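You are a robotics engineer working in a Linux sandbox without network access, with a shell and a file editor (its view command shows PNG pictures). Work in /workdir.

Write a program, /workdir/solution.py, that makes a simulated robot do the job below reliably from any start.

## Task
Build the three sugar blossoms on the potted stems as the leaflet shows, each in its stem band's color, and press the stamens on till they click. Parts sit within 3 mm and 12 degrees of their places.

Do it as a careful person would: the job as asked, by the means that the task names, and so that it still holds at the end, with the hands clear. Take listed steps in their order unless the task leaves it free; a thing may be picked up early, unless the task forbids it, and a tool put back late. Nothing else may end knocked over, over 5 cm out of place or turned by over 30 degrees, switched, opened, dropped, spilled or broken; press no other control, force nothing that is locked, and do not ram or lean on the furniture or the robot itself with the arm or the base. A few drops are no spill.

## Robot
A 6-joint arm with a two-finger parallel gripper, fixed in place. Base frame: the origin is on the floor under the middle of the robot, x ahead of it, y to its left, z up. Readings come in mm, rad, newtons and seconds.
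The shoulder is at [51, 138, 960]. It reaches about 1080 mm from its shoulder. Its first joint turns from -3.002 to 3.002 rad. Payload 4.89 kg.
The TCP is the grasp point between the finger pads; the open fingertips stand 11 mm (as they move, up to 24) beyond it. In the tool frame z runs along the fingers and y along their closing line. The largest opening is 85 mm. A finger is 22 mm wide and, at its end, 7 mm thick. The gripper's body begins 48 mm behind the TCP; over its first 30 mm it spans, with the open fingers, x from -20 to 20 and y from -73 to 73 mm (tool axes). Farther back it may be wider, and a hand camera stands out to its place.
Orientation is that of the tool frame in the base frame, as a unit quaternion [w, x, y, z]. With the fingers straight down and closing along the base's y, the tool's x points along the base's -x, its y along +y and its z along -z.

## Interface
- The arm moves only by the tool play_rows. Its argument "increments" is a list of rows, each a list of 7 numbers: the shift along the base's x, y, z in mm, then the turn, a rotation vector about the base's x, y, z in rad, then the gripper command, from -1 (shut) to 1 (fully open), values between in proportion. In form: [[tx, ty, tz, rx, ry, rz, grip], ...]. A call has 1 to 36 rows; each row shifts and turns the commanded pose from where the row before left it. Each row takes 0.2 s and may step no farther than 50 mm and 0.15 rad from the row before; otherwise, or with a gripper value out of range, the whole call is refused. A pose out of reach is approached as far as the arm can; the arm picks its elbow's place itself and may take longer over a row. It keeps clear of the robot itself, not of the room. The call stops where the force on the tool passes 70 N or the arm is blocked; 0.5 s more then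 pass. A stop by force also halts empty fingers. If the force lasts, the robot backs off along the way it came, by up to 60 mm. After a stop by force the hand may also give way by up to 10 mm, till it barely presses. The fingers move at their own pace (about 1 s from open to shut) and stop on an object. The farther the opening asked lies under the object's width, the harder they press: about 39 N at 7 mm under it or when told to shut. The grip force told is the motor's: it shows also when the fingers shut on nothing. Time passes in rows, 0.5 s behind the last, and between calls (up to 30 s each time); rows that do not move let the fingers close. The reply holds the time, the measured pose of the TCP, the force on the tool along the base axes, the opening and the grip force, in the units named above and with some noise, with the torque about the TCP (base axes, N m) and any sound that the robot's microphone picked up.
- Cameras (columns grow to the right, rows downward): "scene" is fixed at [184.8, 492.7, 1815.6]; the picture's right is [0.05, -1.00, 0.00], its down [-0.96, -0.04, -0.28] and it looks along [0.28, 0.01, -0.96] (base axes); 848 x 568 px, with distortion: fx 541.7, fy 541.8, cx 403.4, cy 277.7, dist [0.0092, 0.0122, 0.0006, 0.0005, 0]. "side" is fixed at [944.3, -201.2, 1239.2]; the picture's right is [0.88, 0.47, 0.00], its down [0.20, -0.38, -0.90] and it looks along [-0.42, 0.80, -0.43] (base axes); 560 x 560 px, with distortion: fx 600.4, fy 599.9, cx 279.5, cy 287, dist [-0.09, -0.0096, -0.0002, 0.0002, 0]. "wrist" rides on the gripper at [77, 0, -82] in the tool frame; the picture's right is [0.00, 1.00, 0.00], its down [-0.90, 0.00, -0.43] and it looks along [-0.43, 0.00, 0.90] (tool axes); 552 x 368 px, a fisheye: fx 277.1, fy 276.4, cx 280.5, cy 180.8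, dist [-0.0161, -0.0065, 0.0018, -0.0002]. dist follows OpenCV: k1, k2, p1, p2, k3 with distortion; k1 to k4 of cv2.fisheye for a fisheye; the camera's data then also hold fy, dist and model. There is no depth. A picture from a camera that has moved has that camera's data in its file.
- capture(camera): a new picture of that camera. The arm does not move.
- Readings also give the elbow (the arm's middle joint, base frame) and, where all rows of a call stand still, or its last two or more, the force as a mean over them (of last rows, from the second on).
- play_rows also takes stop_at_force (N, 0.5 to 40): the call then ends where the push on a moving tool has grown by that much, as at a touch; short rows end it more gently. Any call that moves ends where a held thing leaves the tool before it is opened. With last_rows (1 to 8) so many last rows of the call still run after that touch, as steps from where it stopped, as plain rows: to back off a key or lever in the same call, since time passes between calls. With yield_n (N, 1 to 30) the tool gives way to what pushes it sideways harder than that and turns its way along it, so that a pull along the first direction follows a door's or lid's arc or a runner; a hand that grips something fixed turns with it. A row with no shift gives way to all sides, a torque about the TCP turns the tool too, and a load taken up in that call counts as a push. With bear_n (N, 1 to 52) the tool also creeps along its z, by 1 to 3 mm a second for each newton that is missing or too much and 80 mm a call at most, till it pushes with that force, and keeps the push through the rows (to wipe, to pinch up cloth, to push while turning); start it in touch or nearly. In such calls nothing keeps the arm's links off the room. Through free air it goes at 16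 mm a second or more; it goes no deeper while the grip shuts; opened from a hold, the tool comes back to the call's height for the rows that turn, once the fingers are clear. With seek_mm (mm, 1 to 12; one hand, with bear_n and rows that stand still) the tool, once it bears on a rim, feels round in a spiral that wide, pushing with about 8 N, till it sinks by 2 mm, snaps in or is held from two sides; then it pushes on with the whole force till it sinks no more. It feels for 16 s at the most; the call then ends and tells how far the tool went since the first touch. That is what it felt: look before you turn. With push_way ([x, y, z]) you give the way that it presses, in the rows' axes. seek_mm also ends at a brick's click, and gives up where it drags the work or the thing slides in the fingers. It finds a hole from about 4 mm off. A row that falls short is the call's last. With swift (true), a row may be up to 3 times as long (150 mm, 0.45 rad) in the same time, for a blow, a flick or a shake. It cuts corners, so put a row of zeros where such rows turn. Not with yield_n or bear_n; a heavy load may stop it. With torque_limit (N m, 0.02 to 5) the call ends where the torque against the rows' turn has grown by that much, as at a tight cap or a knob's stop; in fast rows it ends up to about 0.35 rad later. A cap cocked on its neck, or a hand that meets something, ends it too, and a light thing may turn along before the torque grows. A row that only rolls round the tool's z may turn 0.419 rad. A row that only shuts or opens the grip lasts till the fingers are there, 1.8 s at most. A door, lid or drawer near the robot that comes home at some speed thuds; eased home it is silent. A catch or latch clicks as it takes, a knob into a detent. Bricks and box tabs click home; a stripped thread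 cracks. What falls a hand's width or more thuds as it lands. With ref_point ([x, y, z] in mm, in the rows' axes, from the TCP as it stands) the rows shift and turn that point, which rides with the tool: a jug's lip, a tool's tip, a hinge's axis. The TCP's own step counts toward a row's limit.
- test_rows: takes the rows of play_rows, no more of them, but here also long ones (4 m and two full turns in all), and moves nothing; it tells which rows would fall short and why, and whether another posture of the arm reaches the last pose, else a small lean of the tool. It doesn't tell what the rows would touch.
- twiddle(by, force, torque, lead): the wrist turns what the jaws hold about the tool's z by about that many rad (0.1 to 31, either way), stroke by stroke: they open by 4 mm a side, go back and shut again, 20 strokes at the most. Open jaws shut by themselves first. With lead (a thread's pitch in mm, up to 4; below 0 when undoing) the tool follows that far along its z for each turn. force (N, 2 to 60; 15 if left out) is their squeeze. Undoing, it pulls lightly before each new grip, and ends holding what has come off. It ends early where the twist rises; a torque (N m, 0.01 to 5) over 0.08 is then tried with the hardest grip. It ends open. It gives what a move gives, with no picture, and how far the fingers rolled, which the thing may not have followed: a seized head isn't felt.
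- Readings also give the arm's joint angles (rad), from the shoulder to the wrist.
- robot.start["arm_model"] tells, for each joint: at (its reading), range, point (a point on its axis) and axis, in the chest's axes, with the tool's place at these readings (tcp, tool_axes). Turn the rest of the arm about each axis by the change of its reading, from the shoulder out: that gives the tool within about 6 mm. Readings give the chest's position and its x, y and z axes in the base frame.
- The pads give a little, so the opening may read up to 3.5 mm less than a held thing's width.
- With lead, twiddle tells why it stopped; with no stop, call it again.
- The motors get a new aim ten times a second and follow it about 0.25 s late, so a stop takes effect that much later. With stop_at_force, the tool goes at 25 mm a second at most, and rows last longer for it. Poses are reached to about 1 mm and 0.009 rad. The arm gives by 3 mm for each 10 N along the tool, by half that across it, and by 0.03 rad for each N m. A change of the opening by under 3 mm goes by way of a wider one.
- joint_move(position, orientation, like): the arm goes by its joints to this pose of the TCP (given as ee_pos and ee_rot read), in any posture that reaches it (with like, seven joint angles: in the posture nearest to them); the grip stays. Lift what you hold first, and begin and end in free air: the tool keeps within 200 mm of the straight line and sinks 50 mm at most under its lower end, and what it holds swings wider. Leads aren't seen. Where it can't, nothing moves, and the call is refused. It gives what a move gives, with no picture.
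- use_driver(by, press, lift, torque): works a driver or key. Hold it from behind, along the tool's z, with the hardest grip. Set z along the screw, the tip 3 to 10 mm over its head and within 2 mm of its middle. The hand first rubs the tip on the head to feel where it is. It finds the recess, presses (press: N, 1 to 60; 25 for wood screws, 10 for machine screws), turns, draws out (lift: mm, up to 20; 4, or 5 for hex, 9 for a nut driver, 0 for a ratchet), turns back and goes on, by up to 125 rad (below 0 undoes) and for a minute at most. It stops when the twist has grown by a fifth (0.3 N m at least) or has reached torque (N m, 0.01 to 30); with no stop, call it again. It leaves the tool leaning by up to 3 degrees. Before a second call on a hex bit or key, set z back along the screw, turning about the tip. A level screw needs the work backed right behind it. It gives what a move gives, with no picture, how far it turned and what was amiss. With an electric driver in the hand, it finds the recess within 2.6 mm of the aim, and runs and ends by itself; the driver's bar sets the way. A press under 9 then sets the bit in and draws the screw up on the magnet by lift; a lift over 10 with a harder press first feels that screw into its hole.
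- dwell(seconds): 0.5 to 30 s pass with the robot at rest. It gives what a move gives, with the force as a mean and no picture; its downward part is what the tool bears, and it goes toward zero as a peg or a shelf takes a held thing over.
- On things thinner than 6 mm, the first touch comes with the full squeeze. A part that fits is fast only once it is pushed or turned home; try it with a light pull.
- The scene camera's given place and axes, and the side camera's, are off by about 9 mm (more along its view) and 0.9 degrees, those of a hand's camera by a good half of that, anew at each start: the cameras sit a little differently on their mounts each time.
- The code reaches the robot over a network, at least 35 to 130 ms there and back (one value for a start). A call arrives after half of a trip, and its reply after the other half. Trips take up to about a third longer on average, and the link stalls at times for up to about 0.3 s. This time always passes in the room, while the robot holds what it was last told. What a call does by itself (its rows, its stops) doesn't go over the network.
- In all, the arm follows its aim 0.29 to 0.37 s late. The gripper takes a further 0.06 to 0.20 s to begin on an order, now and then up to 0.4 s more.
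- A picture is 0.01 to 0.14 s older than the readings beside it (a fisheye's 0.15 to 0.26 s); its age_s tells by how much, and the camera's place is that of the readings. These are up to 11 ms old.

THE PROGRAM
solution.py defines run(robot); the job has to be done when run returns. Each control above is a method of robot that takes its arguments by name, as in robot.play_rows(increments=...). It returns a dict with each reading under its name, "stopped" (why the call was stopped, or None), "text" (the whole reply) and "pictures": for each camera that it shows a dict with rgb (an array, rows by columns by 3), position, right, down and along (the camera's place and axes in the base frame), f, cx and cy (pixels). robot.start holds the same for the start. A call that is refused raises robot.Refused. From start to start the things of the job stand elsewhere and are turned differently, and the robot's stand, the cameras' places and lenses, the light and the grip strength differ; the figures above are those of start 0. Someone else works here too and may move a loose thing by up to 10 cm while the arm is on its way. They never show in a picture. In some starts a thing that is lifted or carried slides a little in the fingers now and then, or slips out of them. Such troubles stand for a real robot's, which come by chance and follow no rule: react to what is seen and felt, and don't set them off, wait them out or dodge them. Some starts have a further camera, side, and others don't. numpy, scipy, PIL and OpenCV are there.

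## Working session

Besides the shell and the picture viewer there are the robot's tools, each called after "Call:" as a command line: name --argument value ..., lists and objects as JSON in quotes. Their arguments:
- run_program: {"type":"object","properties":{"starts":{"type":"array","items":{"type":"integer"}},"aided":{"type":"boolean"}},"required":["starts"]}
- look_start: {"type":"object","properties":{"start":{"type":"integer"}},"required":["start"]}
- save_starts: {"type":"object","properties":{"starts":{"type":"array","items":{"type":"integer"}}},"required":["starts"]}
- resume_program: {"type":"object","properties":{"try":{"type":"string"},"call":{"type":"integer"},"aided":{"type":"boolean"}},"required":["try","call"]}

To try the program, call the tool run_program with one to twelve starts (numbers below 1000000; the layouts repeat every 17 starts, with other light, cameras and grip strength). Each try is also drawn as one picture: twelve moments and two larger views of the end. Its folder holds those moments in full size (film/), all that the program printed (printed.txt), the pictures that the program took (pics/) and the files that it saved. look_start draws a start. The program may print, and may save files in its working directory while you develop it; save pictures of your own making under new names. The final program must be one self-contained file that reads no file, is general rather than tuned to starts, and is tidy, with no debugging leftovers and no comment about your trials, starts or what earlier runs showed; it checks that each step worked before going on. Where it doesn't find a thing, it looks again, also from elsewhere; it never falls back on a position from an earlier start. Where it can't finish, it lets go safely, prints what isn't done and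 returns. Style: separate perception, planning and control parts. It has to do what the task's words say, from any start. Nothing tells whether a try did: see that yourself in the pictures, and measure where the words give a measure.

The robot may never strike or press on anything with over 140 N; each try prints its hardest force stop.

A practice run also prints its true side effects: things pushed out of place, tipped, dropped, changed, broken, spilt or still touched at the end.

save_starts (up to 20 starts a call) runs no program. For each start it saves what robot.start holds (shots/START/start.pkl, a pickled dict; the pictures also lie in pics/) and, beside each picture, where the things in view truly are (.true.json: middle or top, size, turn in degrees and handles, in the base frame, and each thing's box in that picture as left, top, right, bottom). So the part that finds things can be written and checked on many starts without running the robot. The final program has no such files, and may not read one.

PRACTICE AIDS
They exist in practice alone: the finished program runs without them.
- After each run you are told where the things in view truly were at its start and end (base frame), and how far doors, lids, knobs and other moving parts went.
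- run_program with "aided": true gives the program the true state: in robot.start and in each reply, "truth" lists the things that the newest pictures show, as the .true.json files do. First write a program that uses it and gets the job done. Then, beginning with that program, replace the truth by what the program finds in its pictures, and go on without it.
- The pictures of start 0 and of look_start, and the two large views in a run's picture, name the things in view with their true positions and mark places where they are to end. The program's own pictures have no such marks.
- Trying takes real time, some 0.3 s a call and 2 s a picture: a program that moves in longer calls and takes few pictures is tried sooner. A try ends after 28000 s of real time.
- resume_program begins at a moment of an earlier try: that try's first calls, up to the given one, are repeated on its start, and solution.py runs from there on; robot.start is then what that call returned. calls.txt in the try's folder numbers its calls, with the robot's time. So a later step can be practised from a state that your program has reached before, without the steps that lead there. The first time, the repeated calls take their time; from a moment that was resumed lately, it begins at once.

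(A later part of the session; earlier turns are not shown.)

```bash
            twists += [twist / pieces] * pieces
        twists += [np.zeros(6)] * rest
        for first in range(0, len(twists), 36):
            block = twists[first:first + 36]
            self.reading = self.robot.play_rows(increments=[[*map(float, twist), self.grip] for twist in block], **options)
            self.clicks += "click" in self.reading["text"]
            self.aim = functools.reduce(twisted, block, self.aim)
            if self.reading["stopped"] or np.linalg.norm(self.aim[:3, 3] - self.reported[:3, 3]) > 12:
                self.aim = self.reported
                return self.reading["stopped"] or "it fell short"
        return None

    def move(self, tool, step=FAST, rest=0, **options):
        return self.play(self.reach.path(self.goal, tool, step), rest, **options)

    def shift(self, shift, step=SLOW, rest=0, **options):
        return self.move(shifted(self.goal, shift), step, rest, **options)

    def go(self, tool, step=FAST, rest=0):
        """A move through free air."""
        stopped = self.move(tool, step, rest)
        if stopped:
            raise Setback(f"a move was cut short: {stopped}")

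    def rise(self):
        if self.goal[2, 3] < TRANSIT_HEIGHT - 4:
            self.go(at_height(self.goal, TRANSIT_HEIGHT))

    def travel(self, tool, rest=0):
        """Goes up, across and down."""
        self.rise()
        if tool[2, 3] < TRANSIT_HEIGHT - 4:
            self.go(at_height(tool, TRANSIT_HEIGHT))
        self.go(tool, rest=rest)

    def align(self, tool, tolerance=0.55, tries=5):
        """Corrects the command till the measured position is on the pose; the arm moves in steps of about 1 mm."""
        for _ in range(tries):
            error = tool[:3, 3] - self.pose[:3, 3]
            off = np.abs(error) > (tolerance, tolerance, 0.9)
            if not off.any():
                break
            self.shift(0.8 * error * off)

    def ask_opening(self, opening):
        self.grip = float(np.clip(2 * opening / FULL_OPENING - 1, -1, 1))

    def set_opening(self, opening):
        self.ask_opening(opening)
        self.play([], rest=3)


class Camera:
    """The hand camera: takes views and knows how it sits on the tool."""

    def __init__(self, robot, arm):
        self.robot, self.arm = robot, arm
        self.sample = View(robot.start["pictures"]["wrist"])
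        self.given_mount = make_pose((76.9, 0.06, -81.6), turn("ZX", [90, -25.485]))
        self.correction = np.eye(4)
        self.cast = np.zeros(2)
        self.biases = []

    @property
    def mount(self):
        return self.given_mount @ self.correction

    def take(self, load=NO_FACES):
        """A view from where the hand rests; load holds the faces of what it carries, in the tool's frame."""
        view = View(self.robot.capture(camera="wrist")["pictures"]["wrist"])
        view.tool = view.given_pose @ inverse(self.given_mount)
        view.opening, view.cast = self.arm.opening, self.cast
        view.obstacles = carry(view.tool, np.r_[finger_faces(view.opening), load])
        self.biases.append(self.arm.reported[:3, 3] - view.tool[:3, 3])
        self.arm.bias = np.mean(self.biases, axis=0)
        view.pose = shifted(view.tool, (self.arm.pose[:3, 3] - view.tool[:3, 3]) / 2) @ self.mount
        return view

    def on_tool(self, view=None, load=NO_FACES):
        """A view in the tool's frame."""
        opening = view.opening if view else self.arm.opening
        return (view or self.sample).placed(self.mount, np.r_[finger_faces(opening), load])

E
cat > src/50_job.py <<'E'

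# ======================================================================================
# The job
# ======================================================================================

class Job:
    def __init__(self, robot):
        self.robot = robot
        self.arm = Arm(robot)
        self.camera = Camera(robot, self.arm)
        self.scene = Scene()
        self.planner = Planner(self.scene, self.arm.reach)
        self.part, self.held = None, None       # what the hand holds, and its pose in the tool's frame
        self.done = []

    # ---- looking ---------------------------------------------------------------------

    @property
    def load(self):
        return carry(self.held, self.part.shape.faces) if self.part else NO_FACES

    def look(self, tool):
        self.arm.go(tool, rest=2)
        return self.camera.take(self.load)

    def look_round(self, target, angles, distance):
        """Views of a target from several (yaw off the robot's line of sight, pitch)."""
        self.arm.rise()
        outward = bearing(target - self.arm.reach.shoulder)
        return [self.look(self.planner.overview(self.camera.mount, target, outward + yaw, pitch, distance))
                for yaw, pitch in angles]

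    def sweep(self):
        """Yields views of the desk round the robot, each with the middle of what it shows."""
        shoulder = self.arm.reach.shoulder
        first = bearing(self.arm.pose[:3, 3] - shoulder)
        for angle in first + np.array([0, 35, 70, 105, -35, -70]):
            target = np.r_[shoulder[:2], DESK_HEIGHT] + 780 * heading(angle)
            yield self.look_round(target, [(0, 12)], 450)[0], target

    def spot_pot(self):
        """Yields places where the pot seems to stand: from the fixed camera first, then from the hand's."""
        fixed = View(self.robot.start["pictures"]["scene"])
        below = fixed.point_at([fixed.centre], DESK_HEIGHT)[0]
        for view, middle in itertools.chain([(fixed, below)], self.sweep()):
            score, pose = find_by_colour(bowl_shape(), [view], middle, 700, 4.0, [0])
            note("spot", score, pose[:3, 3])
            if score > 0.4 and np.linalg.norm(pose[:2, 3] - self.arm.reach.shoulder[:2]) < 1100:
                yield pose[:3, 3]

    def survey(self):
        """Finds the pot and the boards, calibrates the hand camera and reads the colours."""
        scene = self.scene
        for place in self.spot_pot():
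            views = self.look_round(place + 120 * UP, [(0, 8), (-50, 22), (-100, 5), (0, -18), (100, 5), (50, 22)], 230)
            views += self.look_round(place, [(35, 10), (-35, 10)], 430)
            correction = calibrate_mount(views)
            if correction is None:
                continue
            self.camera.correction = correction
            note("mount", twist_between(np.eye(4), correction) * [1, 1, 1, 1e3, 1e3, 1e3])
            for view in views:
                view.pose = view.given_pose @ correction
            if scene.discover(scene.pot, views[:6], place, 140):
                break
        else:
            raise Unfinished("the pot was not found")
        scene.read_band_colours(views[:6])
        for board in scene.boards:
            if not (scene.discover(board, views[-2:], place, 520)
                    or any(scene.discover(board, [view], middle, 520) for view, middle in self.sweep())):
                raise Unfinished(f"the {board.name} was not found")
            if board is scene.boards[1]:
                scene.read_ring_colours(views)
        note("bands", scene.bands, [part.colour for part in scene.parts[9:]])

    def track(self, stand, views):
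        """Finds a stand again, from elsewhere if need be. Returns how far it has moved."""
        before = stand.pose
        if not self.scene.track(stand, views):
            views = self.look_round(before[:3, 3], [(25, 8), (-25, 8)], 400)
            if not self.scene.track(stand, views):
                raise Setback(f"the {stand.name} is not to be seen")
            return np.inf
        return np.linalg.norm(stand.pose[:3, 3] - before[:3, 3]) + 1.5 * abs(wrap(yaw_of(stand.pose) - yaw_of(before)))

    def look_from_both_sides(self, targets, yaw, height, pitches):
        sight = self.camera.on_tool(load=self.load)
        tools = [self.planner.viewpoint(sight, targets, yaw, side, height, pitches) for side in (-1, 1)]
        tools.sort(key=lambda tool: np.linalg.norm(tool[:3, 3] - self.arm.goal[:3, 3]))
        return [self.look(tool) for tool in tools]

    # ---- handling --------------------------------------------------------------------

    def pick(self, part, stem):
        arm, kind = self.arm, part.kind
        grip = self.planner.choose_grip(part, stem)
        if grip is None:
            raise Setback(f"no grip suits the {part}")
        arm.rise()
        arm.ask_opening(approach_opening(kind))
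        above = self.look(at_height(part.pose @ grip, TRANSIT_HEIGHT))
        if self.track(part.stand, [above]) > 12:
            raise Setback(f"the {part.stand.name} has moved")
        tool = part.pose @ grip
        pitch = np.degrees(np.arcsin(tool[:3, 2] @ heading(tool_yaw(tool))))
        note("pick", part, "yaw", tool_yaw(tool), "pitch", pitch)
        views = self.look_from_both_sides(carry(part.pose, part.shape.edges[::6, 0]), tool_yaw(tool),
                                          part.pose[2, 3] + 78, [max(pitch, 0), pitch + 15])
        fit = self.scene.measure_part(part, views)
        if fit is None:
            raise Setback(f"the {part} is not on its pin")
        part.put(part.stand, fit.pose)
        tool = part.pose @ grip
        arm.go(shifted(tool, 22 * UP))
        arm.align(shifted(tool, 22 * UP), 0.8, 2)
        if arm.shift(-22 * UP, CREEP * 2, stop_at_force=6):
            raise Setback(f"the fingers met something above the {part}")
        arm.align(tool, 0.7, 3)
        arm.set_opening(width_of(kind) - 5)
        note("gripped", arm.opening, arm.reading["gripper_force"], arm.force, arm.pose[:3, 3] - tool[:3, 3])
        held = inverse(arm.pose) @ part.pose
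        held[1, 3] = inverse(grip)[1, 3]
        self.part, self.held = part, held
        part.stand = part.local = None
        arm.shift(14 * UP, CREEP * 2)
        self.check_grip()
        arm.rise()

    def check_grip(self):
        if abs(self.arm.opening - width_of(self.part.kind)) > 3 or self.arm.reading["gripper_force"] < 6:
            raise Unfinished(f"the {self.part} is not in the hand: {self.arm.opening}")

    def thread(self, stem):
        arm, part, scene = self.arm, self.part, self.scene
        spin = self.planner.choose_spin(part, stem, self.held)
        if spin is None:
            raise Unfinished("no way to the stem")
        yaw = tool_yaw(scene.seat(part.kind, stem) @ upright((0, 0, 0), spin) @ inverse(self.held))
        spindle = carry(scene.collar(stem), [(0, 0, z) for z in np.linspace(part.kind.seat, SPINDLE, 6)])
        arm.rise()
        views = self.look_from_both_sides(spindle, yaw, TRANSIT_HEIGHT, [20, 8, -8, 32])
        self.check_grip()
        if self.track(scene.pot, views) > 15:
            raise Setback("the pot has moved")
        self.held = measure_held(part, self.held, [self.camera.on_tool(view) for view in views]).pose
        collar = scene.measure_spindle(stem, views)
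        seated = collar @ upright(part.kind.seat * UP, spin) @ inverse(self.held)
        hover = shifted(seated, (SPINDLE - part.kind.seat + 2) * UP)
        arm.go(at_height(hover, TRANSIT_HEIGHT))
        arm.go(hover, SLOW * 2)
        arm.align(hover)
        for depth in (2, 3.5, 5, 6.5):
            arm.shift((hover[2, 3] - depth - arm.pose[2, 3]) * UP, rest=3)
            note("probe", arm.pose[:3, 3] - hover[:3, 3], arm.force)
            if arm.force[2] > 1.8:
                arm.shift(6 * UP)
                raise Setback(f"the {part} met the spindle's tip")
        rise = self.planner.release_rise(part, seated)
        stopped = arm.shift((seated[2, 3] + rise - arm.pose[2, 3]) * UP, CREEP, rest=2, stop_at_force=5)
        note("lowered", rise, arm.pose[:3, 3] - seated[:3, 3], arm.force, stopped)
        view = self.camera.take(self.load)
        scene.confirm(scene.pot, [view], scene.pot.pose, planar(4, 3))
        if part.kind is STAMEN:
            for _ in range(12):
                arm.shift(-UP, rest=3)
                note("press", arm.pose[:3, 3] - seated[:3, 3], arm.force, arm.clicks, arm.opening)
                if arm.force[2] > 14 or "click" in arm.reading["text"]:
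                    break
            arm.shift(arm.force[2] * 0.3 * UP, rest=3)
        arm.set_opening(width_of(part.kind) + RELEASE_PLAY)
        part.put(scene.pot, scene.seat(part.kind, stem) @ upright((0, 0, 0), spin))
        self.part = None
        arm.shift((SPINDLE - part.kind.seat + 10) * UP, SLOW)
        arm.rise()
        view = self.look(self.planner.viewpoint(self.camera.on_tool(), carry(part.pose, part.shape.edges[::6, 0]), yaw, 1,
                                                TRANSIT_HEIGHT, [5, 20, -10]))
        self.track(scene.pot, [view])
        scene.measure_part(part, [view], 0.0)

    def mount(self, part, stem):
        for _ in range(6):
            try:
                if self.part is not part:
                    self.pick(part, stem)
                self.thread(stem)
                return
            except Setback as setback:
                print(f"Trying again: {setback}.")
        raise Unfinished(f"the {part} could not be put on")

    def build(self):
        self.survey()
        for kind in STEPS:
            for stem, band in enumerate(self.scene.bands):
                part = next(part for part in self.scene.parts if part.kind is kind and part.stand is not self.scene.pot
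                            and part.colour in (band, "green", "yellow"))
                self.mount(part, stem)
                print(f"The {part} is on the {band} stem.")


def run(robot):
    job = Job(robot)
    try:
        job.build()
    except (Unfinished, Setback) as problem:
        print(f"Not finished: {problem}.")
E
cat > dev/shim.py <<'E'


# ---- development logging ----
import pickle as _pk, time as _time
_LOG=[]; _OUT=open('notes.txt','w'); _T=[0.0]
def _fmt(a):
    if isinstance(a,np.ndarray): return np.array2string(a,precision=2,suppress_small=True,max_line_width=300)
    if isinstance(a,(float,np.floating)): return '%.2f'%a
    return str(a)
def note(*a):
    _OUT.write('%d t%.0f '%(len(_LOG)-1,_T[0])+' '.join(map(_fmt,a))+'\n'); _OUT.flush()
_print=print
def print(*a):
    note('>>',*a)
    if 'is on the' not in str(a[0]): _print(*a)
_SKIP=('time_s','ee_pos','ee_rot','wrist_force','moment','grip_width','gripper_force','joint angles','elbow','chest position','chest axes',"joints allow a turn about the tool's z of",'mean force','taken')
def _slim(r):
    r=dict(r)
    if r.get('pictures'): r['pictures']={k:dict(p,rgb=cv2.imencode('.png',p['rgb'])[1]) for k,p in r['pictures'].items()}
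    return r
class _Spy:
    def __init__(s,r): s.r=r; s.start=r.start; s.Refused=r.Refused; _LOG.append(('start',{},_slim(r.start)))
    def __getattr__(s,n):
        def f(**k):
            r=getattr(s.r,n)(**k); _LOG.append((n,k,_slim(r))); _T[0]=r.get('time_s',_T[0])
            x=[l for l in r['text'].split('\n') if l.split(':')[0] not in _SKIP and l.strip()]
            if n!='capture' and x: note('!!',n,x,r.get('ee_pos'),r.get('grip_width'))
            return r
        return f
_run=run
def run(robot):
    t=_time.time()
    try: _run(_Spy(robot))
    finally:
        _pk.dump(_LOG,open('log.pkl','wb')); _print('real %.0f s, cpu %.0f s, %d pictures'%(_time.time()-t,_time.process_time(),sum(c[0]=='capture' for c in _LOG)))
E
cat > dev/build.py <<'E'
import glob,sys,re,ast
src=''.join(open(f).read() for f in sorted(glob.glob('/workdir/src/*.py')))
if 'final' in sys.argv:
    lines=src.split('\n'); drop=set()
    for n in ast.walk(ast.parse(src)):
        if isinstance(n,ast.Expr) and isinstance(n.value,ast.Call) and getattr(n.value.func,'id','')=='note': drop|=set(range(n.lineno-1,n.end_lineno))
    src='\n'.join(l for i,l in enumerate(lines) if i not in drop)
else: src+=open('/workdir/dev/shim.py').read()
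ast.parse(src); open('/workdir/solution.py','w').write(src); print(len(src.split('\n')),'lines')
E
cat > dev/lib.py <<'E'
import glob,pickle,sys,time,json
sys.path.insert(0,'/workdir/dev')
for _f in sorted(glob.glob('/workdir/src/*.py')): exec(compile(open(_f).read(),_f,'exec'))
from mont import mont
np.set_printoptions(precision=2,suppress=True,linewidth=200)
def _fmt(a):
    if isinstance(a,np.ndarray): return np.array2string(a,precision=2,suppress_small=True,max_line_width=300)
    if isinstance(a,(float,np.floating)): return '%.2f'%a
    return str(a)
def note(*a): print(*map(_fmt,a))
NOM=make_pose((76.9,0.06,-81.6),turn("ZX",[90,-25.485]))
def V(path,x=None):
    p=pickle.load(open(path,'rb')); v=View(p); v.opening=p.get('width',85); v.tool=v.given_pose@inverse(NOM); v.obstacles=carry(v.tool,finger_faces(v.opening))
    if x is not None: v.pose=v.given_pose@twisted(np.eye(4),x)
    return v
def draw(v,items,centre=None,half=60,zoom=4,obst=NO_FACES):
    c=v.project(np.array(centre if centre is not None else items[0][1][:3,3]+[0,0,5.]))
    x0,y0=np.round(c-half).astype(int)
    im=cv2.copyMakeBorder(v.rgb,300,300,300,300,cv2.BORDER_CONSTANT)[max(y0+300,0):y0+300+2*half,max(x0+300,0):x0+300+2*half]
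    if im.shape[:2]!=(2*half,2*half): return np.zeros((2*half*zoom,2*half*zoom,3),np.uint8)
    im=(np.clip(im/max(np.percentile(im,99),20),0,1)**0.7*255).astype(np.uint8)[:,:,::-1]
    im=cv2.resize(im,None,fx=zoom,fy=zoom,interpolation=cv2.INTER_CUBIC)
    for sh,pose in items:
        pr=probe_edges(v,sh,pose,obst,3)
        if pr is None: continue
        votes,off=edge_match(pr,np.zeros(len(pr.points)),0.7)
        for p,w in zip(pr.pixels,votes):
            q=((p-[x0,y0]+.5)*zoom-.5)*16
            cv2.circle(im,(int(q[0]),int(q[1])),14,(0,int(255*min(1,w*2.5)),255),-1,cv2.LINE_AA,4)
    return im
def fat(r):
    r=dict(r)
    if r.get('pictures'): r['pictures']={k:dict(p,rgb=cv2.imdecode(p['rgb'],1)) for k,p in r['pictures'].items()}
    return r
E
cat > /tmp/t.py <<'E'
exec(open('dev/lib.py').read())
print(NOM)
for s in range(17):
    st=pickle.load(open(f'shots/{s}/start.pkl','rb')); v=View(st['pictures']['scene']); T=json.load(open(glob.glob(f'shots/{s}/pics/*scene*.true.json')[0]))['things']
    t=time.time(); sc,p=find_by_colour(bowl_shape(),[v],v.point_at([v.centre],750)[0],700,4.,[0]); R=Reach(st)
    tp=[t for t in T if 'pot' in t['name']]
    print(s,round(sc,2),p[:2,3],tp and tp[0]['centre'][:2],round(time.time()-t,2),R.shoulder,np.array([R.limit,R.offset,R.wrist,R.hand]),st['ee_pos'])
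x=np.load('dev/x4.npy'); vs=[V(f,x) for f in sorted(glob.glob('runs/009_start4/stem*.pkl'))][::2]
t=time.time(); c=calibrate_mount(vs); print(twist_between(np.eye(4),c)*[1,1,1,1e3,1e3,1e3],time.time()-t)
S=Scene()
for b,r in [(S.pot,140)]+[(b,520) for b in S.boards]:
    t=time.time(); print(S.discover(b,vs,np.array([480,600,750.]),r),time.time()-t)
S.read_band_colours(vs); S.read_ring_colours(vs); print(S.bands,[p.colour for p in S.parts])
P=Planner(S,Reach(pickle.load(open(f'shots/4/start.pkl','rb'))))
for p in S.parts[::3]:
    t=time.time(); g=P.choose_grip(p,0); tool=p.pose@g; print(p,tool_yaw(tool),tool[:3,2],time.time()-t)
E
python /tmp/t.py; python dev/build.py
```

```text
[[  0.    -0.9   -0.43  76.9 ]
 [  1.     0.     0.     0.06]
 [ -0.    -0.43   0.9  -81.6 ]
 [  0.     0.     0.     1.  ]]
0 0.72 [555.01 567.39] [557.0, 562.0] 0.19 [ 60.1   0.  960. ] [806.88 133.96 100.   242.11] [590.5, 167.8, 1024.4]
1 0.61 [471.91 566.75] [480.0, 554.0] 0.15 [ 60.1  -0.2 959.9] [807.03 134.03 100.09 242.09] [307.4, 544.6, 1084.6]
2 0.72 [530.85 686.1 ] [533.0, 680.0] 0.15 [ 60.1   0.1 959.9] [806.99 134.02 100.06 242.1 ] [114.7, 527.3, 1099.6]
3 0.72 [507.48 569.48] [518.0, 578.0] 0.18 [ 60.1   0.  959.9] [806.92 134.   100.08 242.  ] [87.0, 595.8, 1111.9]
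4 0.69 [437.23 576.35] [471.0, 596.0] 0.16 [ 59.8   0.1 960. ] [806.97 133.96  99.94 241.99] [557.5, 25.5, 1105.8]
5 0.51 [608.78 721.47] [613.0, 706.0] 0.15 [ 60.   -0.1 959.9] [807.08 133.98  99.99 242.1 ] [310.2, 397.4, 1111.4]
6 0.55 [536.07 704.74] [530.0, 706.0] 0.14 [ 60.1   0.2 959.8] [807.01 134.06  99.95 242.  ] [470.5, 356.6, 1044.5]
7 0.54 [517.81 688.1 ] [509.0, 693.0] 0.14 [ 60.2   0.1 959.9] [806.99 134.03 100.   242.11] [417.8, 385.5, 1101.1]
8 0.75 [540.79 569.27] [544.0, 577.0] 0.13 [ 60.    0.1 959.9] [807.01 134.01 100.08 242.01] [110.7, 630.8, 1039.9]
9 0.49 [544.2  591.91] [552.0, 602.0] 0.14 [ 60.    0.1 960.1] [807.1  134.01 100.02 242.  ] [432.1, 325.7, 1052.4]
10 0.7 [511.5  601.39] [513.0, 622.0] 0.13 [ 60.    0.  959.9] [807.1  134.    99.94 242.  ] [223.3, 596.5, 1026.7]
11 0.59 [571.34 591.86] [566.0, 581.0] 0.13 [ 60.   0. 960.] [807.02 133.99  99.98 242.13] [559.1, 45.2, 1098.6]
12 0.68 [699.46 570.87] [705.0, 566.0] 0.12 [ 60.    0.  959.9] [806.99 134.01 100.04 241.99] [506.8, 357.5, 1079.1]
13 0.69 [585.7 664.6] [580.0, 679.0] 0.13 [ 60.    0.  959.8] [806.97 134.04 100.04 242.1 ] [186.4, 553.2, 1022.3]
14 0.65 [589.69 661.97] [590.0, 660.0] 0.12 [ 60.    0.  960.1] [807.05 133.98 100.01 242.09] [469.6, 190.6, 1055.8]
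15 0.54 [580.62 643.88] [566.0, 654.0] 0.12 [ 60.1   0.  959.9] [807.   133.98  99.95 242.  ] [60.3, 607.9, 1058.2]
16 0.58 [522.95 535.6 ] [523.0, 550.0] 0.12 [ 60.1   0.1 960.1] [806.98 134.02  99.98 241.99] [267.0, 523.2, 1025.9]
[-25.31 -35.32  42.46 -11.9   -9.75  16.99] 0.7446722984313965
discover pot 0.56 [468. 592. 750.] -10.00
confirm pot edge 0.28 2160.81 colour 0.65 1.00 [470.17 592.8  750.07] -9.80
True 1.051316261291504
discover board of greens 0.60 [593.5 352.  750. ] -34.00
confirm board of greens edge 0.32 1791.40 colour 0.62 1.00 [594.31 350.4  750.05] -33.71
True 0.7372958660125732
discover board of petals 0.81 [246.5 751.  750. ] -48.00
confirm board of petals edge 0.43 977.22 colour 0.80 1.00 [246.84 747.94 749.14] -47.65
True 0.673424243927002
('purple', 'pink', 'white') ['green', 'green', 'green', 'green', 'green', 'green', 'yellow', 'yellow', 'yellow', 'purple', 'white', 'pink', 'pink', 'purple', 'white']
grip cost 1.90
green leaf pair -33.70583285110818 [ 0.  0. -1.] 0.02760028839111328
grip cost 0.56
green calyx 2.294167148891802 [ 0.  0. -1.] 0.019124984741210938
grip cost 0.35
yellow stamen -7.991547136822476 [ 0.  0. -1.] 0.026516437530517578
grip cost 0.09
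purple large ring -263.6486255581392 [ 0.  0. -1.] 0.015074014663696289
grip cost 0.07
pink small ring -263.6486255581392 [ 0.  0. -1.] 0.014822244644165039
1343 lines
```

```bash
cd /workdir; python dev/build.py
```

```text
1343 lines
```

Call:
run_program --starts '[0]' --aided true

```text
start 0: the program ran to its end; ended at 720 s after 534 calls; force stops 0; side effects: none; picture: runs/010_start0/film.png
truly, at the start (base frame, mm): potted stems middle [557.0, 562.0, 851.0], turned -114.0 degrees; leaf pair middle [684.0, 427.0, 778.0], turned -41.0 degrees; calyx middle [613.0, 379.0, 781.0], turned -41.0 degrees; large petal ring middle [321.0, 802.0, 782.0], turned -44.0 degrees; small petal ring middle [327.0, 678.0, 782.0], turned -44.0 degrees; leaf pair middle [753.0, 369.0, 778.0], turned -41.0 degrees; calyx middle [648.0, 350.0, 781.0], turned -41.0 degrees; large petal ring middle [386.0, 740.0, 782.0], turned -44.0 degrees; small petal ring middle [197.0, 802.0, 782.0], turned -44.0 degrees; leaf pair middle [821.0, 310.0, 778.0], turned -41.0 degrees; calyx middle [682.0, 321.0, 781.0], turned -41.0 degrees; large petal ring middle [256.0, 864.0, 782.0], turned -44.0 degrees; small petal ring middle [262.0, 740.0, 782.0], turned -44.0 degrees; stamen middle [715.0, 290.0, 784.0], turned 139.0 degrees; stamen middle [749.0, 261.0, 784.0], turned 139.0 degrees; stamen middle [783.0, 232.0, 784.0], turned 139.0 degrees
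truly, at the end (base frame, mm): potted stems middle [556.0, 563.0, 851.0], turned -115.0 degrees; leaf pair middle [521.0, 497.0, 898.0], turned 66.0 degrees; calyx middle [520.0, 498.0, 907.0], turned 29.0 degrees; large petal ring middle [585.0, 635.0, 909.0], turned -43.0 degrees; small petal ring middle [583.0, 634.0, 915.0], turned -43.0 degrees; leaf pair middle [570.0, 557.0, 918.0], turned 65.0 degrees; calyx middle [570.0, 558.0, 927.0], turned 29.0 degrees; large petal ring middle [572.0, 558.0, 939.0], turned -43.0 degrees; small petal ring middle [570.0, 556.0, 945.0], turned -43.0 degrees; leaf pair middle [584.0, 634.0, 888.0], turned 67.0 degrees; calyx middle [584.0, 636.0, 897.0], turned 29.0 degrees; large petal ring middle [522.0, 497.0, 919.0], turned -43.0 degrees; small petal ring middle [520.0, 495.0, 925.0], turned -41.0 degrees; stamen middle [521.0, 496.0, 933.0], turned 171.0 degrees; stamen middle [571.0, 557.0, 953.0], turned 172.0 degrees; stamen middle [584.0, 634.0, 923.0], turned 174.0 degrees
real 553 s, cpu 21 s, 113 pictures
```

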